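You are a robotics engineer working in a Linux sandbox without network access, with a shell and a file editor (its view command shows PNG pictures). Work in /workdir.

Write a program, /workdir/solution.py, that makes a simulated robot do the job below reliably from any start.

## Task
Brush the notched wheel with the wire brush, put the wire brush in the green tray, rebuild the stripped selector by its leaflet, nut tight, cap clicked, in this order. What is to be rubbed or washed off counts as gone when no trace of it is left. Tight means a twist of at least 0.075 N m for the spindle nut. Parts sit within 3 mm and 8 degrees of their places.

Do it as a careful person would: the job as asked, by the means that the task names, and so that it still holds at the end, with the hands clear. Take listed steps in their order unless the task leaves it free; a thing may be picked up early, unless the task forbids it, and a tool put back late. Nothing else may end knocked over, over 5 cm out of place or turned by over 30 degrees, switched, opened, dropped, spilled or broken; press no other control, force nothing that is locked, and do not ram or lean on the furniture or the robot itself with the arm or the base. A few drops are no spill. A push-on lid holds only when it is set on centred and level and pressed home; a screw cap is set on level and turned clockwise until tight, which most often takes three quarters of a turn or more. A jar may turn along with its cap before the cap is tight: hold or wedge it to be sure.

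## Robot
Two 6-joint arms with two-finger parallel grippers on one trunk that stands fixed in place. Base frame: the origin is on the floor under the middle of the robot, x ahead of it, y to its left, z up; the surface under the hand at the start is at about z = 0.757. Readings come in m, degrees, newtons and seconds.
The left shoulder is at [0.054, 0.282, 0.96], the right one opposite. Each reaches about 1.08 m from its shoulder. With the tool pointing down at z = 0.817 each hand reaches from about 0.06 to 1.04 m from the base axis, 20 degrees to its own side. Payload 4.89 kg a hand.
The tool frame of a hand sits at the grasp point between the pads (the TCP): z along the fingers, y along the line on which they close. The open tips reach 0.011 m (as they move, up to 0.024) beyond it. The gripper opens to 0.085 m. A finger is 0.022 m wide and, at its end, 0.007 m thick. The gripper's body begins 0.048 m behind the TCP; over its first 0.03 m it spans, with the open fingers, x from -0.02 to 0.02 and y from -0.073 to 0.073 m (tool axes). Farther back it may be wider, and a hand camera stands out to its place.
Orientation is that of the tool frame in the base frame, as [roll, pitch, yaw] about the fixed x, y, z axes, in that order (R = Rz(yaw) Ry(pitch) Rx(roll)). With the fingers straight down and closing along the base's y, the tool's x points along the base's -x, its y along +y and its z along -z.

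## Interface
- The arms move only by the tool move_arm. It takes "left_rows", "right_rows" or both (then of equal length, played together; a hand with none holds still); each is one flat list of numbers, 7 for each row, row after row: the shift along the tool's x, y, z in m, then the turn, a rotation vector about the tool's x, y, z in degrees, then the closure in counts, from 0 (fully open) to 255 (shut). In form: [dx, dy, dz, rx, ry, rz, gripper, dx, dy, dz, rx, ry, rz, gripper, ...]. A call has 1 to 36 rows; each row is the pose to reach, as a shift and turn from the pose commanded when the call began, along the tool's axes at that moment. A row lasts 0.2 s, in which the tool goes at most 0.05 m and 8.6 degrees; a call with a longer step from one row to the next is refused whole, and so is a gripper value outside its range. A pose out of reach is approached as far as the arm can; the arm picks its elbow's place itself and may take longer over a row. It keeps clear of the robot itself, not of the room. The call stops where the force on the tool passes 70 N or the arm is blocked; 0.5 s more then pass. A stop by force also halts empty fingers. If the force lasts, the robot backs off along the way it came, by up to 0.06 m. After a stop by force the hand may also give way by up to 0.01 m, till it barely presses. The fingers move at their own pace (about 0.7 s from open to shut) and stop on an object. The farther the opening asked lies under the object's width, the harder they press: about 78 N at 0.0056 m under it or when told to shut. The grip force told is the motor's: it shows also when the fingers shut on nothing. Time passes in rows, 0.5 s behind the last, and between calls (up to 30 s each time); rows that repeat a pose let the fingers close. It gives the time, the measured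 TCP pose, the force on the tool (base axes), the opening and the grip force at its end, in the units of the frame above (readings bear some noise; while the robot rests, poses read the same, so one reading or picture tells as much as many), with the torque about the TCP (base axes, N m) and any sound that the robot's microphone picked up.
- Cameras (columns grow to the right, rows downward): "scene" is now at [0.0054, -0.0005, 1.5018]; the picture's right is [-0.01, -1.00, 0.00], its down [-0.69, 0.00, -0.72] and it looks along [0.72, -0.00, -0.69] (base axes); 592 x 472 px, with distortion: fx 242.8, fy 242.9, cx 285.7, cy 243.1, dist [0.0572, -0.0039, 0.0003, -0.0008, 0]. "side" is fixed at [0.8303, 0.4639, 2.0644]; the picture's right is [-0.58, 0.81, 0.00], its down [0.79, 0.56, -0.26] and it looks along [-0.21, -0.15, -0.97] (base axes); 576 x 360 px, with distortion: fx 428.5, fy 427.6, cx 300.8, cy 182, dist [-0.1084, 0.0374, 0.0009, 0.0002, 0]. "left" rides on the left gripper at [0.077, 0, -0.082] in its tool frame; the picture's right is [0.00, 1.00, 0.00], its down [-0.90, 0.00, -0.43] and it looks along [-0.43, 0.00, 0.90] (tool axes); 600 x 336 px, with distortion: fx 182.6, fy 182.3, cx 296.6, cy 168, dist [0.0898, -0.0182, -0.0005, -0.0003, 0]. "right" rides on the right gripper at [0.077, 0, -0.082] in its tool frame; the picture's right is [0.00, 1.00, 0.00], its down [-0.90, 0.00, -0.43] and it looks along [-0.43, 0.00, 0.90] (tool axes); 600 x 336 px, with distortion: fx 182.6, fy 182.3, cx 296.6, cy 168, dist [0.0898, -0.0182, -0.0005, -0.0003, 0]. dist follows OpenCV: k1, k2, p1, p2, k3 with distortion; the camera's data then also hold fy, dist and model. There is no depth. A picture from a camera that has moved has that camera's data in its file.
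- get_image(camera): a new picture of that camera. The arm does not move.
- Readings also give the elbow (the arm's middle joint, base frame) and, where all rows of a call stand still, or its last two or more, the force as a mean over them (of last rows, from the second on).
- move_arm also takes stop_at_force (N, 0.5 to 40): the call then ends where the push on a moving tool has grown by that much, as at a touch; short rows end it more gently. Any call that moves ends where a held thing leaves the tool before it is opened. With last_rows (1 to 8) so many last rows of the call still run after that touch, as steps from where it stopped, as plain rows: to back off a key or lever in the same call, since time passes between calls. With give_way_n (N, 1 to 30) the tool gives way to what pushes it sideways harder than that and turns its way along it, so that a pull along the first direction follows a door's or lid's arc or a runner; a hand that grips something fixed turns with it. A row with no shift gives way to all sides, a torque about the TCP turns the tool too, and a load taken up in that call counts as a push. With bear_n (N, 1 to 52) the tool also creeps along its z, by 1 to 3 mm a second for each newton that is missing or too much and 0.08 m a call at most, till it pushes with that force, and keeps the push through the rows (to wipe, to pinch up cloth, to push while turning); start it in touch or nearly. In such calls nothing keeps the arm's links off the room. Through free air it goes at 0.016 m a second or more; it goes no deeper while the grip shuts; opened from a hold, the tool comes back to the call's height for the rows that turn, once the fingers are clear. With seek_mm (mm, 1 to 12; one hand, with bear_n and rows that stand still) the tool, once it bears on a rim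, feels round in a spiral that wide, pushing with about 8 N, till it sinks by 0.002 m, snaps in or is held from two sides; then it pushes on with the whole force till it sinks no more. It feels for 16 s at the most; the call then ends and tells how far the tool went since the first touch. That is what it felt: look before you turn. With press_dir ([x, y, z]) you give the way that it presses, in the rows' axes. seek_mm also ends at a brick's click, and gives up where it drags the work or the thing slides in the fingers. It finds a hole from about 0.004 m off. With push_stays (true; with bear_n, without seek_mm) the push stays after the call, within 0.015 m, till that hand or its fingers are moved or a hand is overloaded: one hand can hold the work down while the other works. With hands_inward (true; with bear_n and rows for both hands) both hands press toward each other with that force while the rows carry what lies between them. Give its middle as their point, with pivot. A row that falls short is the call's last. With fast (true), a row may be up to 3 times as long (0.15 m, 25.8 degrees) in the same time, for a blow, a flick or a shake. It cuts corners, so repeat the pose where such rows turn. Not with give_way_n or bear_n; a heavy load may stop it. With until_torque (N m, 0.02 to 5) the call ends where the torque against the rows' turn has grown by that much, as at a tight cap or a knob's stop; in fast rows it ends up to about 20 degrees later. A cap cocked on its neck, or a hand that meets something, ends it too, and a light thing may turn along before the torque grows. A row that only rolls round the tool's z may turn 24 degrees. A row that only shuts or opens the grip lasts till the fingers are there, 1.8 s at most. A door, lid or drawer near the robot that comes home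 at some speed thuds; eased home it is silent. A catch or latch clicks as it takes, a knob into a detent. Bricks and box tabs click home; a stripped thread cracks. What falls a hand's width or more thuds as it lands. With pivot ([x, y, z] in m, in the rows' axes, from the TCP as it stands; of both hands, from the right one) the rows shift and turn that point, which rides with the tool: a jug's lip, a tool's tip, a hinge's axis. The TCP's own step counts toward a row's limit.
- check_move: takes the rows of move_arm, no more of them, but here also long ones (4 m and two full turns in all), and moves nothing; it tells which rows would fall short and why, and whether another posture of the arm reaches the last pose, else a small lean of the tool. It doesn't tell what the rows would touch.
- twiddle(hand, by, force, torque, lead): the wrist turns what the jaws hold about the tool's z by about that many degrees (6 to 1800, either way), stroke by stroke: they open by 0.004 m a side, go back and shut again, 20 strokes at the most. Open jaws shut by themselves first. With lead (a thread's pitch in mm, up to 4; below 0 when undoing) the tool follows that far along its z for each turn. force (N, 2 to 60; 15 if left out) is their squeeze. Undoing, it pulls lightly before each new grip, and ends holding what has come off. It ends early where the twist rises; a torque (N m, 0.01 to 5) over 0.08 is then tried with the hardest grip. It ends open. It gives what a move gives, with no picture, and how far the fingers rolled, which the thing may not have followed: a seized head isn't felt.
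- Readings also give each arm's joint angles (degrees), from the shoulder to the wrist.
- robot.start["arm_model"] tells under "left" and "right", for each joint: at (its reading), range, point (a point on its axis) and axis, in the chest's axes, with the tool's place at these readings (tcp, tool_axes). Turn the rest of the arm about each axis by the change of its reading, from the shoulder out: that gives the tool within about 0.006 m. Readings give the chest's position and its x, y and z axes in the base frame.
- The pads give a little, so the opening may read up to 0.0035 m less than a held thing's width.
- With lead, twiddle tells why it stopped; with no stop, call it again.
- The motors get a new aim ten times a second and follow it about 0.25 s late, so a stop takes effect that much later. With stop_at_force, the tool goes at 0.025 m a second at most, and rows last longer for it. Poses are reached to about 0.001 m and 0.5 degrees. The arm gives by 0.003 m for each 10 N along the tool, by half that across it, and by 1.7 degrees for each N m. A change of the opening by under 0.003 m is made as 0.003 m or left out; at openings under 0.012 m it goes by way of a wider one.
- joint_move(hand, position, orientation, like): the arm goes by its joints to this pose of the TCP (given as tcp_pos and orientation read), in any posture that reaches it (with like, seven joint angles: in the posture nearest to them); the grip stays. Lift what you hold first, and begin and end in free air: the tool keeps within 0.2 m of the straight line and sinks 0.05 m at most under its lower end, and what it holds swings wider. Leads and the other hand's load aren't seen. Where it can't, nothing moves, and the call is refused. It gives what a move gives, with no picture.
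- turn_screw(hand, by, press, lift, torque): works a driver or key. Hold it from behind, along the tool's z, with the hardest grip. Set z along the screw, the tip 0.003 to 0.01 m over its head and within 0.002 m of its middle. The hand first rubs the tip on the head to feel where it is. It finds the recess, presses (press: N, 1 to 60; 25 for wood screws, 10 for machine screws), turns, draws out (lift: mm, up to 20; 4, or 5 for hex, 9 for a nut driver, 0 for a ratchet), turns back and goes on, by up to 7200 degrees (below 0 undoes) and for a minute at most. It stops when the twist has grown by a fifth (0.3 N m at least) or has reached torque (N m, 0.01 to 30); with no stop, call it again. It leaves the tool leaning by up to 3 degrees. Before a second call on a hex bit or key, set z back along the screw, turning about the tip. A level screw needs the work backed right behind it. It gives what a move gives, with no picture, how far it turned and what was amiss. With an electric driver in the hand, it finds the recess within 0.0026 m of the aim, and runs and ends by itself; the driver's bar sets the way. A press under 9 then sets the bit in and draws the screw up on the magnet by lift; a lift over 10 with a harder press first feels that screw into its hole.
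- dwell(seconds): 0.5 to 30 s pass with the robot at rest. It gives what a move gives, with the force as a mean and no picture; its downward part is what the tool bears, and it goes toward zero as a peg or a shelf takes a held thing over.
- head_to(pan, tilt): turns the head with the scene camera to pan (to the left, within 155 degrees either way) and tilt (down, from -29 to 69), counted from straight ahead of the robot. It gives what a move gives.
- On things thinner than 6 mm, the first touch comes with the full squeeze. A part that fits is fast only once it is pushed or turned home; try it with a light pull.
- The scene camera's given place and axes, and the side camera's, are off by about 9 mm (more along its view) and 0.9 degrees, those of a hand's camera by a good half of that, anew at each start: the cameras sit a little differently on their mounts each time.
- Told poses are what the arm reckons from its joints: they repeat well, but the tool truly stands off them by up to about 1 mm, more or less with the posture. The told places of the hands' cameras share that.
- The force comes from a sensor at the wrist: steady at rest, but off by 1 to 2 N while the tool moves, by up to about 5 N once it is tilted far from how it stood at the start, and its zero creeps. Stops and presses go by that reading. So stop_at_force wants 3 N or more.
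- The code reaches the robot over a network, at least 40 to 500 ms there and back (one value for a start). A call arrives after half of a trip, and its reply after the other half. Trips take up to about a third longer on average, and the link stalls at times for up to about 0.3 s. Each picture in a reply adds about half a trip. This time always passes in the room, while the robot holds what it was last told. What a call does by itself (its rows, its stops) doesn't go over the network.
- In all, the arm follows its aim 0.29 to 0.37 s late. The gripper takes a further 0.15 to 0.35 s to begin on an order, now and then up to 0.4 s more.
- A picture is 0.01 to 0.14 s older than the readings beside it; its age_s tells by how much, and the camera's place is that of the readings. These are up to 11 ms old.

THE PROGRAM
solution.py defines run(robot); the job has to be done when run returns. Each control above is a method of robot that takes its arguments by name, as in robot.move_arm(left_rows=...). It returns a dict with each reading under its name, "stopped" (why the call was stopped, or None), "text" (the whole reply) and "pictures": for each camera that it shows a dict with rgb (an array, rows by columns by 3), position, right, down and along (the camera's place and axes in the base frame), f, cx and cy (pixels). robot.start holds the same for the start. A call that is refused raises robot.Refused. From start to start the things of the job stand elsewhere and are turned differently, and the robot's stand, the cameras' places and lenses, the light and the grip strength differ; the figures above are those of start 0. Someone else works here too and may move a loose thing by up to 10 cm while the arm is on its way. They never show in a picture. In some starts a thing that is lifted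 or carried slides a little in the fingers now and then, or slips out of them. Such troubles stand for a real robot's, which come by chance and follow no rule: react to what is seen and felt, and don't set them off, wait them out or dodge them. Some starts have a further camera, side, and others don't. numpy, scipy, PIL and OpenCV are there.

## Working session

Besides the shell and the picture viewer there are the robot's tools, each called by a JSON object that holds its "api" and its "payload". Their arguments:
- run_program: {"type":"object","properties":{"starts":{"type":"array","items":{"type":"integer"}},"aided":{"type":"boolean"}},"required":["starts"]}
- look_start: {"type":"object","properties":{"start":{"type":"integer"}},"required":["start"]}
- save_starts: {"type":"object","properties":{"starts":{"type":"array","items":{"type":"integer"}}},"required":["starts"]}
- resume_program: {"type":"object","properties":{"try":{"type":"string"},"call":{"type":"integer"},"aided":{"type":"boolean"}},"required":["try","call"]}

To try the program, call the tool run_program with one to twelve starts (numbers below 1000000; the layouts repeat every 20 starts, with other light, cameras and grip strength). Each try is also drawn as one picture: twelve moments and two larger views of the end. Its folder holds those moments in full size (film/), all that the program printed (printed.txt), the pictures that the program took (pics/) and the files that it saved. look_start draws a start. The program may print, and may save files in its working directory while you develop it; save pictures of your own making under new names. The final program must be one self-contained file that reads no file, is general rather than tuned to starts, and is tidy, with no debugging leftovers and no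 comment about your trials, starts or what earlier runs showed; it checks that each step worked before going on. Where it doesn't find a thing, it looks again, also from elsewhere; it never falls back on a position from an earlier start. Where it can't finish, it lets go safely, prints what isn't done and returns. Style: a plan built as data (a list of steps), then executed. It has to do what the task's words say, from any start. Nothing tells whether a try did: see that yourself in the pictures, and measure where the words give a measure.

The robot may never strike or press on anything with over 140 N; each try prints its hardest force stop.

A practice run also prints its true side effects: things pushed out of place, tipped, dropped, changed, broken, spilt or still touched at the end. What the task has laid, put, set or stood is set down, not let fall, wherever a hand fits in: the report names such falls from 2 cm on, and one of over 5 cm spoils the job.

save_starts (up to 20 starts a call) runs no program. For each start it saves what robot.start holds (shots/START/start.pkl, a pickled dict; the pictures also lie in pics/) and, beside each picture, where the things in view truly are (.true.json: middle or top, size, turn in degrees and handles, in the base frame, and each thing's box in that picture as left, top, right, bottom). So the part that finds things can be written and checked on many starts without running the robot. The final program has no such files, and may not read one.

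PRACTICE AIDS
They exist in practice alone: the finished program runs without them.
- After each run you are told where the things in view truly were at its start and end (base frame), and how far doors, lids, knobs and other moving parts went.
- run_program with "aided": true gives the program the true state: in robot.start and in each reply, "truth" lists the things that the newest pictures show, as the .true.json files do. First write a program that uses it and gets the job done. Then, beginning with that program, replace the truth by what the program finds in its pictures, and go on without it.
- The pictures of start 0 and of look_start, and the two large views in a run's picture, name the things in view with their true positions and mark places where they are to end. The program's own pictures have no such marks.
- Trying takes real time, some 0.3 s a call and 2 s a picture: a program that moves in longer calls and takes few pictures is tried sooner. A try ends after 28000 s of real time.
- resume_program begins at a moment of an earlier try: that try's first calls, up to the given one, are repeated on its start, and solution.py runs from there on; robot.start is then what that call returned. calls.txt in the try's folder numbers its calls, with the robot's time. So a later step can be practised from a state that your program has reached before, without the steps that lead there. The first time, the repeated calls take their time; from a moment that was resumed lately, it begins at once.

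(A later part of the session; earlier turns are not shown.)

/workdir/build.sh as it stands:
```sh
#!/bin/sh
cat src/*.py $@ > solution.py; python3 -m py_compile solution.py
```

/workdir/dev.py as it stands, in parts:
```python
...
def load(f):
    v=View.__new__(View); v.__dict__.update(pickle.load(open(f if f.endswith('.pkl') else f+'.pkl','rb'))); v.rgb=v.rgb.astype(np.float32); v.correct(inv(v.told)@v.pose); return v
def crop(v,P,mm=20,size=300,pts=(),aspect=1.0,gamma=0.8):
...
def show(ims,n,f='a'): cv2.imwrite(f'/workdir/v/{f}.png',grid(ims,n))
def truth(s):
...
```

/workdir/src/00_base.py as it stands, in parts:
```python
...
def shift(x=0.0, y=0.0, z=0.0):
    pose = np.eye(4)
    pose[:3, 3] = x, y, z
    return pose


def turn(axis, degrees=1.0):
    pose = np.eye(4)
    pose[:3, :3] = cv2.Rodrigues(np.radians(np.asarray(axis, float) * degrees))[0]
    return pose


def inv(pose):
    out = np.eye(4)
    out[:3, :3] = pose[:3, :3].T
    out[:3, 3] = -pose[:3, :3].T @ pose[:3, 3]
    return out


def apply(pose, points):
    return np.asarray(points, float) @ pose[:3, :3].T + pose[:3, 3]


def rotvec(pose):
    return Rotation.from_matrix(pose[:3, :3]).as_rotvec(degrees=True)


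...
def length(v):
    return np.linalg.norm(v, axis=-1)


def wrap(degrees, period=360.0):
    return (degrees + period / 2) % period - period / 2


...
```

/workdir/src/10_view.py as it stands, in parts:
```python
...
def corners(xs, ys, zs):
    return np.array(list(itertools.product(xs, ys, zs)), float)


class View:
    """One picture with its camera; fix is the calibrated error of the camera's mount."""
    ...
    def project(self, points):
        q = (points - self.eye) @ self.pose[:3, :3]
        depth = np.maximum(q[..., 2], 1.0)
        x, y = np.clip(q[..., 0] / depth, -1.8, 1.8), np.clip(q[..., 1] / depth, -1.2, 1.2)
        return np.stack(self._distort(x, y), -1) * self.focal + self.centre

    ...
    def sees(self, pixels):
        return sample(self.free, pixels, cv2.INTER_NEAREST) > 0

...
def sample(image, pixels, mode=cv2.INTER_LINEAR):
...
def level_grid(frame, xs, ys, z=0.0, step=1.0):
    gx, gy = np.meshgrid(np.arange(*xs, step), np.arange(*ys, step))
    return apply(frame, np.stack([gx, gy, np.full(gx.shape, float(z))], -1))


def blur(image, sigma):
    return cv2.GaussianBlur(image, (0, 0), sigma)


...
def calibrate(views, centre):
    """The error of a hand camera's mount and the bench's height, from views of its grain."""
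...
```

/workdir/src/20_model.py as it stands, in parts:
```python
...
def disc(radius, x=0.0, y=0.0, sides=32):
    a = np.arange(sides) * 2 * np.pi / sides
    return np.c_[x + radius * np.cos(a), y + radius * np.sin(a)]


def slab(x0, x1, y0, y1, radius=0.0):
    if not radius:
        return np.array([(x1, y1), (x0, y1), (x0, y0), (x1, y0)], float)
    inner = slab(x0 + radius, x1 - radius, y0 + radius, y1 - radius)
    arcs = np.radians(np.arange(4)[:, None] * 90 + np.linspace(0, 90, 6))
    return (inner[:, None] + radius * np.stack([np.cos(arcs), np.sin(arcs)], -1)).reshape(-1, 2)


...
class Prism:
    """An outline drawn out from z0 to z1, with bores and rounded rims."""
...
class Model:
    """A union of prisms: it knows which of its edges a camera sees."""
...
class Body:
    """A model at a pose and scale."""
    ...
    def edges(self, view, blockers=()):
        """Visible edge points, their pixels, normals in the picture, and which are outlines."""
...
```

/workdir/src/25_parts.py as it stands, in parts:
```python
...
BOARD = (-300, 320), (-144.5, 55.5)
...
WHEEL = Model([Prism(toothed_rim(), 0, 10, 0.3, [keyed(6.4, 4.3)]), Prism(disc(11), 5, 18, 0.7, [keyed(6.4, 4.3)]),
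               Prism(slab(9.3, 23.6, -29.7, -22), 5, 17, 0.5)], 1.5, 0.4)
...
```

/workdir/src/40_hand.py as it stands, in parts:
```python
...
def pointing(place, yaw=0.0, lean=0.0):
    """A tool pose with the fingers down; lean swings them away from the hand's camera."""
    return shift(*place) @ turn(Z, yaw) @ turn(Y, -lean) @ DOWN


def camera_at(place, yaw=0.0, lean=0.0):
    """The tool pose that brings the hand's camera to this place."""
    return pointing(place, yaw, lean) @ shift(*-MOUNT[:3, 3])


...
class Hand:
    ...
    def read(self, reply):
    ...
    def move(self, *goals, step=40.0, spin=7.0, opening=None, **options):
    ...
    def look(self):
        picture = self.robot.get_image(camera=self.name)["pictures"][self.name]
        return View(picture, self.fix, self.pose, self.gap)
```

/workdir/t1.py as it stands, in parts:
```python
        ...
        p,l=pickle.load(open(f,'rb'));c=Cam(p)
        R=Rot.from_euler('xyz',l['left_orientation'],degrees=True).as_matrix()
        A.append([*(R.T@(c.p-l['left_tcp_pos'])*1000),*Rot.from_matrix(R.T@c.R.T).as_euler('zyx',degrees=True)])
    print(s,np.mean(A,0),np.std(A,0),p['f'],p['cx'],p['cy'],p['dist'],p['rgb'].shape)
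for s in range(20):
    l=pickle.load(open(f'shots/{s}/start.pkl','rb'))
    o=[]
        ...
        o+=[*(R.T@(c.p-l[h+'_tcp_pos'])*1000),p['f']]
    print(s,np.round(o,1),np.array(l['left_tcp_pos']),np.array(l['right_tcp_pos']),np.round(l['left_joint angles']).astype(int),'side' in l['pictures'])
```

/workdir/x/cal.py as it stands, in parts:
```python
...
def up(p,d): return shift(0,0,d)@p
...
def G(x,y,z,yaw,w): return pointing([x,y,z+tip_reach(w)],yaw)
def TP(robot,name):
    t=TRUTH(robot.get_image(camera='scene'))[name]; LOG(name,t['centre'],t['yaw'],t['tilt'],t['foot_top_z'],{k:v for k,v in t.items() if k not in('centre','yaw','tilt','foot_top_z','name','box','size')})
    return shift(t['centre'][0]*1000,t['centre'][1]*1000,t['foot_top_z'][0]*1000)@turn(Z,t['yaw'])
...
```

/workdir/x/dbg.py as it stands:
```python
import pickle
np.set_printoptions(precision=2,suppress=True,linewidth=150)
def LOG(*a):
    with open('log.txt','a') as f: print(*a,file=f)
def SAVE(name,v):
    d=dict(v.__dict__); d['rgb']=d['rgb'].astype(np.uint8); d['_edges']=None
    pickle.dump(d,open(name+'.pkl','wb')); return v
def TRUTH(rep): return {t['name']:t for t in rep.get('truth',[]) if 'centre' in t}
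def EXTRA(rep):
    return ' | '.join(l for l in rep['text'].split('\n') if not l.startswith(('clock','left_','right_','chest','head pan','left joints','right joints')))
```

View /workdir/v/a.png

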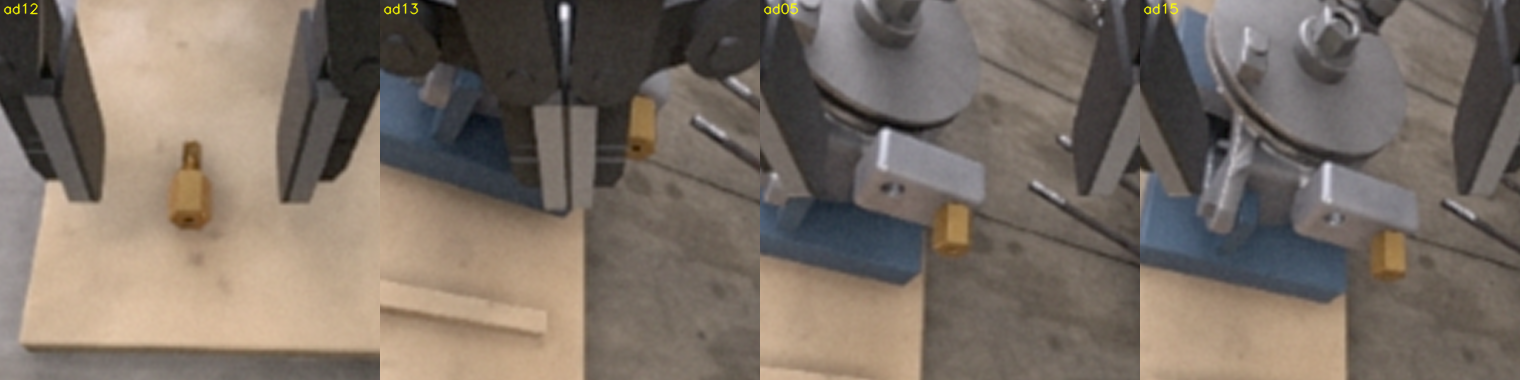

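```bash
cd /workdir && cat > t.py <<'E'
from dev import *
for s in range(20):
    st=pickle.load(open(f'shots/{s}/start.pkl','rb'));T=truth(s);h=T['housing'];B=shift(*h['c'][:2],h['foot_top_z'][0]*1000)@turn(Z,h['yaw'])
    print(s,np.round(h['c'][:2]),h['yaw'],'L',np.round(np.array(st['left_tcp_pos'])*1000),'R',np.round(np.array(st['right_tcp_pos'])*1000),round(st['left_orientation'][2]),'board',np.round(apply(inv(B),T['board']['c'])[:2]),T['board']['size'][0],'brush',np.round(T['brush']['c'][:2]),T['brush']['yaw'],[round(length(T['brush']['c'][:2]-[60,y])) for y in(420,-420)],'wheel',np.round(apply(inv(B),T['wheel']['c'])[:2]) if 'size' in T['wheel'] else '',wrap(T['wheel']['yaw']-h['yaw']))
B=shift(721.5,182.85,766)@turn(Z,-87.84)
ims=[]
def best(P,n=2):
    vs=[load(f) for f in glob.glob('runs/007_start0/*.pkl')];P=apply(B,P)
    vs=[v for v in vs if v.sees(v.project(P+corners((-12,12),(-12,12),(0,15)))).all()]
    return sorted(vs,key=lambda v:length(v.eye-P))[:n]
PEG=Model([Prism(disc(3,-240,12),0,15),Prism(disc(3,-100,-105),0,10),Prism(slab(195,223,-4,24),0,18.4)]+[Prism(slab(x-4,x+4,-34,38),0,8) for x in(105,153)])
for P,mm in (((-240,12,5),25),((-100,-105,5),25),((129,2,5),60),((209,10,10),40)):
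    for v in best(P): ims.append(crop(v,apply(B,P),mm,300,[Body(PEG,B).edges(v)[0]]))
v=load('runs/016_start0/wh3');b=Body(WHEEL,v.tool@inv(G(0,0,11,-18,22))) if 0 else Body(WHEEL,v.tool@inv(pointing([-.63,0,34.9],-18)))
ims.append(crop(v,b.middle,45,300,[b.edges(v)[0]]))
v=load('runs/017_start0/ad00');ims.append(crop(v,apply(B,(150,2,5)),80,300,[Body(PEG,B).edges(v)[0]]))
show(ims,5)
E
python3 t.py
```

```text
0 [723. 183.] -88.0 L [ 591.  263. 1047.] R [ 547. -123. 1117.] 180 board [ 10. -46.] 0.62 brush [933. -44.] 99.0 [989, 951] wheel [129.   2.] -180.0
1 [791.  48.] -99.0 L [ 568.  236. 1049.] R [ 676. -395. 1092.] -180 board [  9. -45.] 0.61 brush [ 915. -220.] 59.0 [1068, 878] wheel [127.   2.] -180.0
2 [684. 139.] -96.0 L [ 631.  228. 1050.] R [ 615. -226. 1071.] -180 board [ 10. -44.] 0.6 brush [ 889. -198.] 148.0 [1034, 858] wheel [126.   1.] -180.0
3 [734. 254.] -90.0 L [ 500.  254. 1059.] R [ 535. -168. 1051.] -180 board [  9. -44.] 0.587 brush [928. -37.] 17.0 [981, 949] wheel [123.   1.] -180.0
4 [722. 196.] -77.0 L [ 518.  216. 1052.] R [ 630. -195. 1060.] -180 board [  9. -44.] 0.589 brush [1028.  -20.] -151.0 [1063, 1047] wheel [123.   1.] -180.0
5 [756. -75.] -102.0 L [ 559.   41. 1035.] R [ 484. -428. 1042.] -180 board [  9. -43.] 0.575 brush [ 866. -458.] 141.0 [1192, 807] wheel [120.   1.] -180.0
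6 [712. 127.] -94.0 L [ 532.  178. 1110.] R [ 573. -259. 1029.] -180 board [ 10. -43.] 0.591 brush [ 887. -159.] 88.0 [1010, 867] wheel [205. -48.] -173.0
7 [763.  -6.] -97.0 L [ 614.  102. 1066.] R [ 498. -258. 1087.] 180 board [  9. -44.] 0.592 brush [ 911. -253.] 69.0 [1085, 867] wheel [139.  20.] 15.0Traceback (most recent call last):
  File "/workdir/t.py", line 4, in <module>
    print(s,np.round(h['c'][:2]),h['yaw'],'L',np.round(np.array(st['left_tcp_pos'])*1000),'R',np.round(np.array(st['right_tcp_pos'])*1000),round(st['left_orientation'][2]),'board',np.round(apply(inv(B),T['board']['c'])[:2]),T['board']['size'][0],'brush',np.round(T['brush']['c'][:2]),T['brush']['yaw'],[round(length(T['brush']['c'][:2]-[60,y])) for y in(420,-420)],'wheel',np.round(apply(inv(B),T['wheel']['c'])[:2]) if 'size' in T['wheel'] else '',wrap(T['wheel']['yaw']-h['yaw']))
                                                                                                                                                                                                          ~^^^^^^^^^
KeyError: 'board'
```

View /workdir/v/a.png

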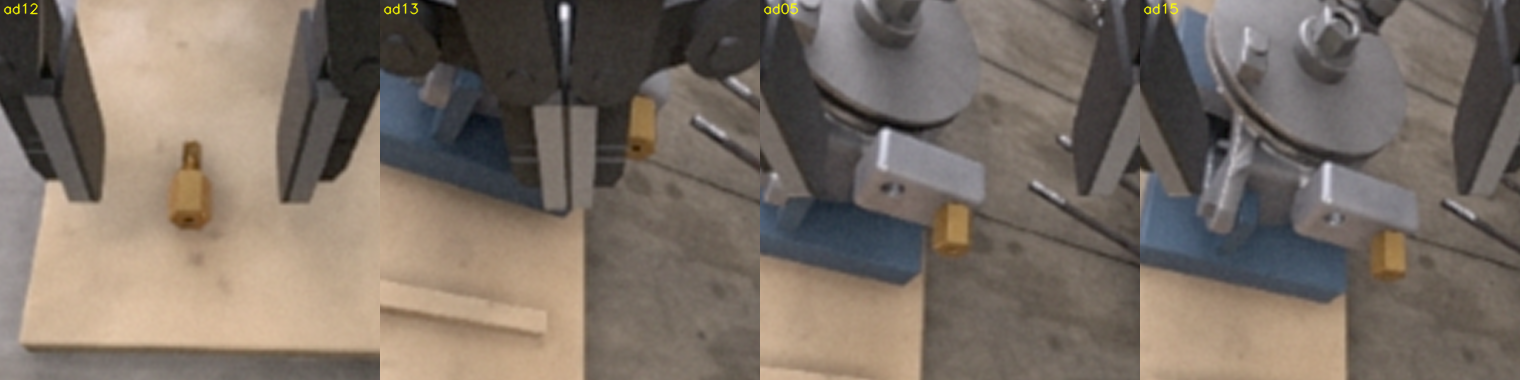

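```bash
cd /workdir && sed -i "s/'board',np.round(apply(inv(B),T\['board'\]\['c'\])\[:2\]),T\['board'\]\['size'\]\[0\],//; s/for s in range(20)/for s in range(8,20)/" t.py && python3 t.py
```

```text
8 [619. 258.] -87.0 L [ 629.  428. 1135.] R [ 548. -117. 1052.] -180 brush [792.  27.] 78.0 [831, 858] wheel [129. -51.] 88.0
9 [645. 194.] -94.0 L [ 657.  412. 1075.] R [ 555.  -84. 1059.] 180 brush [824. -85.] -175.0 [916, 834] wheel [121.  58.] -105.0
10 [803.  72.] -93.0 L [ 536.  162. 1069.] R [ 570. -298. 1059.] -180 brush [ 991. -273.] 165.0 [1161, 943] wheel [140.  39.] -97.0
11 [747. 131.] -85.0 L [ 595.  277. 1074.] R [ 519. -212. 1029.] -180 brush [ 947. -146.] 80.0 [1052, 928] wheel [135. -57.] 60.0
12 [641. 293.] -79.0 L [ 513.  341. 1081.] R [ 546. -123. 1120.] -180 brush [938.  46.] 173.0 [954, 994] wheel [120.   0.] -180.0
13 [623.  50.] -91.0 L [ 535.  168. 1113.] R [ 667. -346. 1041.] -180 brush [ 793. -252.] 71.0 [994, 752] wheel [120. -16.] 175.0
14 [717.  71.] -94.0 L [ 638.  228. 1018.] R [ 603. -193. 1125.] 180 brush [ 847. -148.] 66.0 [971, 833] wheel [139. -56.] -70.0
15 [ 703. -110.] -104.0 L [ 474.   -1. 1114.] R [ 486. -419. 1050.] 180 brush [ 870. -491.] 14.0 [1219, 813] wheel [143.   9.] 170.0
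16 [692.  96.] -93.0 L [ 586.  224. 1036.] R [ 515. -221. 1078.] -180 brush [ 817. -230.] 56.0 [998, 780] wheel [152. -58.] -87.0
17 [730. 247.] -89.0 L [ 561.  269. 1045.] R [ 549. -115. 1066.] -180 brush [928. -44.] 172.0 [984, 946] wheel [122.   2.] -180.0
18 [735. 186.] -84.0 L [ 629.  292. 1075.] R [ 509. -234. 1087.] -180 brush [913. -91.] 82.0 [994, 914] wheel [125.   3.] -180.0
19 [713. 284.] -85.0 L [ 468.  402. 1125.] R [ 558.  -58. 1085.] -180 brush [927.  32.] 87.0 [950, 978] wheel [122.  32.] -3.0
```

View /workdir/v/a.png

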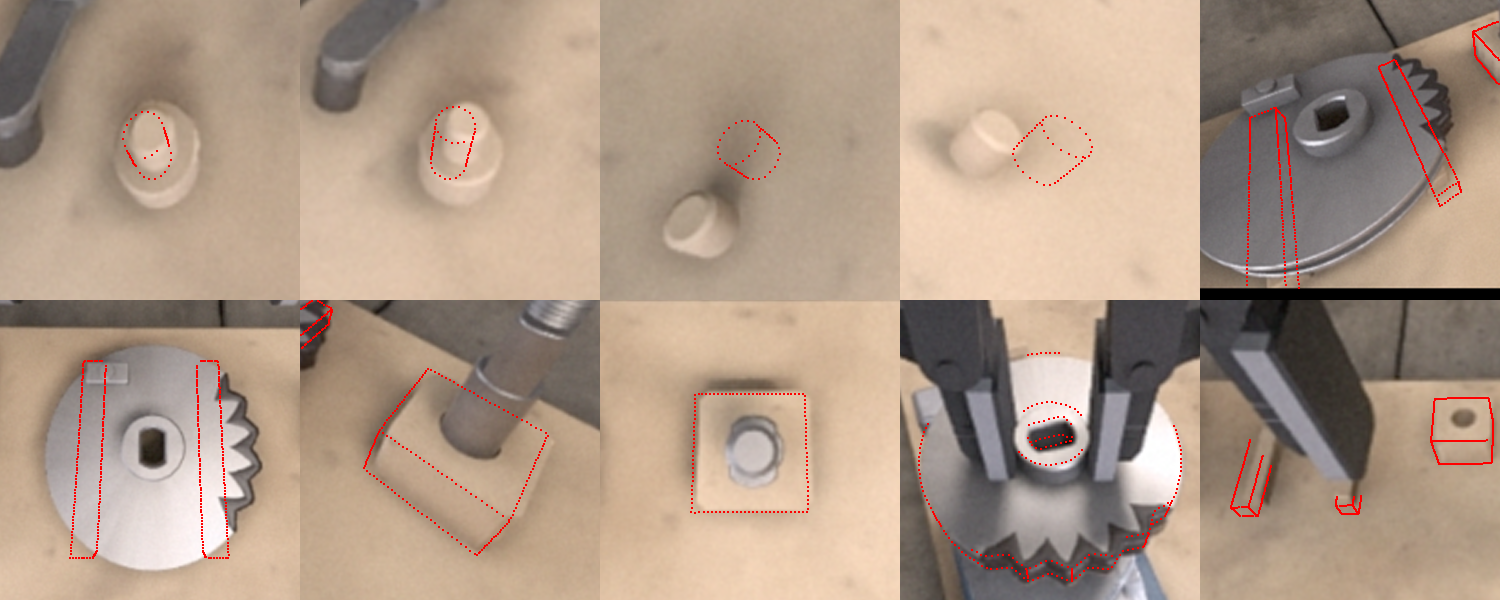

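```bash
cd /workdir && cat > src/30_find.py <<'E'
# ---------------------------------------------------------------- finding things

def tints(view):
    """Lightness, warmth and greenness of each pixel, against the picture's usual grey."""
    logs = np.log(view.rgb + 8)
    tint = np.stack([logs.mean(2), logs[..., 0] - logs[..., 2], logs[..., 1] - logs[..., ::2].mean(2)], -1)
    grey = (view.free > 0) & (np.abs(tint[..., 1] - 0.05) < 0.22) & (tint[..., 0] > 3.8)
    return tint - np.median(tint[grey], axis=0) if grey.any() else tint


def is_wood(tint):
    return (tint[..., 0] > 0.05) & (tint[..., 1] > 0.17) & (np.abs(tint[..., 2]) < 0.12)


def is_blue(tint):
    return tint[..., 1] < -0.3


def is_green(tint):
    return tint[..., 2] > 0.22


def colour_map(views, grid, test):
    """For each point of the grid, whether any view shows a colour that passes the test."""
    found = np.zeros(grid.shape[:-1], np.float32)
    for view in views:
        pixels = view.project(grid)
        found[view.sees(pixels) & test(sample(tints(view), pixels))] = 1
    return found


def match_rectangles(views, centre, reach, yaws, rectangles):
    """The level pose at which rectangles (colour test, x range, y range, weight) fit best."""
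    best, step = (0, None), 4.0
    for yaw in yaws:
        frame = shift(*centre) @ turn(Z, yaw)
        grid = level_grid(frame, (-reach, reach), (-reach, reach), 0, step)
        fit = 0
        for test, xs, ys, weight in rectangles:
            size = int(np.ptp(xs) / step), int(np.ptp(ys) / step)
            colour = colour_map(views, grid, test)
            inside = 1.5 * cv2.blur(colour, size) - 0.5 * cv2.blur(colour, (size[0] + 8, size[1] + 8))
            fit += weight * ndimage.shift(inside, (-np.mean(ys) / step, -np.mean(xs) / step), order=1)
        cell = np.unravel_index(fit.argmax(), fit.shape)
        if fit[cell] > best[0]:
            best = fit[cell], shift(*grid[cell]) @ turn(Z, yaw)
    return best


def find_board(views, height):
    """The rough pose of the housing, from the wooden board and the blue base on it."""
    fit, pose = match_rectangles(views, (700, 50, height), 700, range(-135, -44, 3),
                                 [(is_wood, *np.multiply(BOARD, 0.96), 1.0), (is_blue, (-60, 60), (-40, 50), 0.5)])
    return pose if fit > 0.6 else None


E
cat > t.py <<'E'
from dev import *
for s in sorted(int(d) for d in os.listdir('shots')):
    st=pickle.load(open(f'shots/{s}/start.pkl','rb'));T=truth(s);h=T['housing'];B=shift(*h['c'][:2],h['foot_top_z'][0]*1000)@turn(Z,h['yaw'])
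    t=time.time();vs=[View(p) for n,p in st['pictures'].items() if n!='side']
    fit,P=match_rectangles(vs,(700,50,768),700,range(-135,-44,3),[(is_wood,*np.multiply(BOARD,.96),1.),(is_blue,(-60,60),(-40,50),.5)])
    d=inv(B)@P;print(s,'%.2f'%fit,np.round(d[:2,3]),round(rotvec(d)[2]),'%.1fs'%(time.time()-t),end=' | ')
E
python3 t.py
```

```text
0 1.24 [-0. -6.] 1 5.3s | 1 1.27 [-8.  2.] 0 5.2s | 2 1.26 [ 3. -3.] 0 5.5s | 3 1.36 [ 4. -6.] 0 5.5s | 4 1.37 [-11.   4.] -4 5.3s | 5 1.20 [-3.  9.] 3 5.3s | 6 1.37 [1. 4.] 1 5.2s | 7 1.17 [-9. -9.] 1 5.0s | 8 1.33 [4. 2.] 0 5.2s | 9 1.29 [  1. -30.] 1 5.2s | 10 1.27 [-5.  6.] 0 5.4s | 11 1.33 [7. 9.] 1 5.5s | 12 1.32 [-6.  7.] 1 5.5s | 13 1.33 [4. 9.] 1 5.7s | 14 1.17 [  2. -20.] 1 5.2s | 15 1.23 [10. -8.] -1 5.2s | 16 1.18 [-2. -6.] 0 5.2s | 17 1.30 [-11.   2.] -1 5.6s | 18 1.32 [ -0. -13.] 0 5.3s | 19 1.28 [  4. -13.] 1 5.9s | 20 1.33 [-3. -7.] -2 5.4s | 21 1.23 [-4. -2.] 0 5.7s | 22 1.13 [15. -7.] 0 5.5s | 23 0.98 [  0. -14.] 0 5.3s | 28 1.17 [-0. -2.] 0 5.4s | 29 1.26 [  9. -19.] -2 5.5s | 30 1.04 [14. -2.] 3 5.5s | 36 1.18 [ 6. -2.] 0 5.4s | 37 1.23 [9. 2.] -1 5.6s | 39 1.23 [-0. -9.] 1 5.6s | 40 1.21 [ 1. -3.] -2 5.5s | 43 1.29 [  4. -10.] 0 5.7s | 
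```

```bash
cd /workdir && python3 - <<'E'
import re
s=open('src/30_find.py').read()
a=s.index('def match_rectangles');b=s.index('def find_board')
s=s[:a]+'''def match_rectangles(views, centre, reach, yaws, rectangles):
    """The level pose at which rectangles (colour test, x range, y range, weight) fit best."""
    best, step, span = (0, None), 4.0, (-reach, reach)
    maps = [colour_map(views, level_grid(shift(*centre), span, span, 0, step), test) for test, *_ in rectangles]
    for yaw in yaws:
        grid = level_grid(turn(Z, yaw), span, span, 0, step)
        fit = 0
        for colour, (_, xs, ys, weight) in zip(maps, rectangles):
            size = int(np.ptp(xs) / step), int(np.ptp(ys) / step)
            colour = sample(colour, (grid[..., :2] + reach) / step, cv2.INTER_NEAREST)
            inside = 1.5 * cv2.blur(colour, size) - 0.5 * cv2.blur(colour, (size[0] + 8, size[1] + 8))
            fit += weight * ndimage.shift(inside, (-np.mean(ys) / step, -np.mean(xs) / step), order=1)
        cell = np.unravel_index(fit.argmax(), fit.shape)
        if fit[cell] > best[0]:
            best = fit[cell], shift(*centre + grid[cell]) @ turn(Z, yaw)
    return best


'''+s[b:]
open('src/30_find.py','w').write(s)
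E
cat > x/e9.py <<'E'
GRAIN_VIEWS=[((0,0,150),0,-22),((0,-90,160),0,35),((-60,0,145),-85,15),((0,-20,250),0,0),((60,0,145),85,15),((0,20,150),60,-22)]
def run(robot):
    L=Hand(robot,'left');R=Hand(robot,'right')
    B=find_board([View(p) for n,p in robot.start['pictures'].items() if n!='side'],768)
    def cam(p,yaw=0,lean=0): return B@camera_at(p,yaw+90,lean)
    park={L:B@pointing((-250,-280,330),90),R:B@pointing((560,-250,330),90)}
    R.move(up(R.aim,max(0,1100-R.aim[2,3])),park[R])
    L.move(up(L.aim,max(0,1100-L.aim[2,3])),B@pointing((60,-200,330),90))
    out={'B':B}
    for h in (L,R):
        vs=[]
        for i,(p,yaw,lean) in enumerate(GRAIN_VIEWS):
            h.move(cam(np.add(p,(60 if h is L else 200,-220,0)),yaw,lean));vs.append(h.look())
        r=calibrate(vs,apply(B,(60 if h is L else 200,-220,-9)))
        for i,v in enumerate(vs): SAVE(f'c{h.name[0]}{i}',v)
        if r is None: LOG('no cal');return
        h.fix=r[0];out[h.name]=r;LOG(h.name,r[0][:3,3],rotvec(r[0]),r[1]);B[2,3]=r[1]+8.7
        if h is L: spots=[((x,-190,175),0,0) for x in (260,130,0,-130,-240)]+[((x,-40,215),0,0) for x in (-240,-130,0,130,260)]
        else: spots=[((x,y,270),0,lean) for x,y,lean in ((400,-150,0),(560,-130,0),(470,30,0),(370,90,10),(270,100,10),(170,80,10),(270,0,0))]
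        for i,s in enumerate(spots):
            if i==0 or i==5: h.move(up(h.aim,max(1,cam(*s)[2,3]-h.aim[2,3])))
            h.move(cam(*s));SAVE(f's{h.name[0]}{i}',h.look())
            if length((h.pose-cam(*s))[:3,3])>3 or EXTRA(h.reply): LOG(h.name,i,(h.pose-cam(*s))[:3,3],EXTRA(h.reply))
        h.move(B@pointing((260,-200,330),90),park[h])
        if h is L: R.move(B@pointing((200,-200,330),90))
    pickle.dump(out,open('cal.pkl','wb'))
E
./build.sh x/dbg.py x/cal.py x/e9.py
```

```text
(no output)
```

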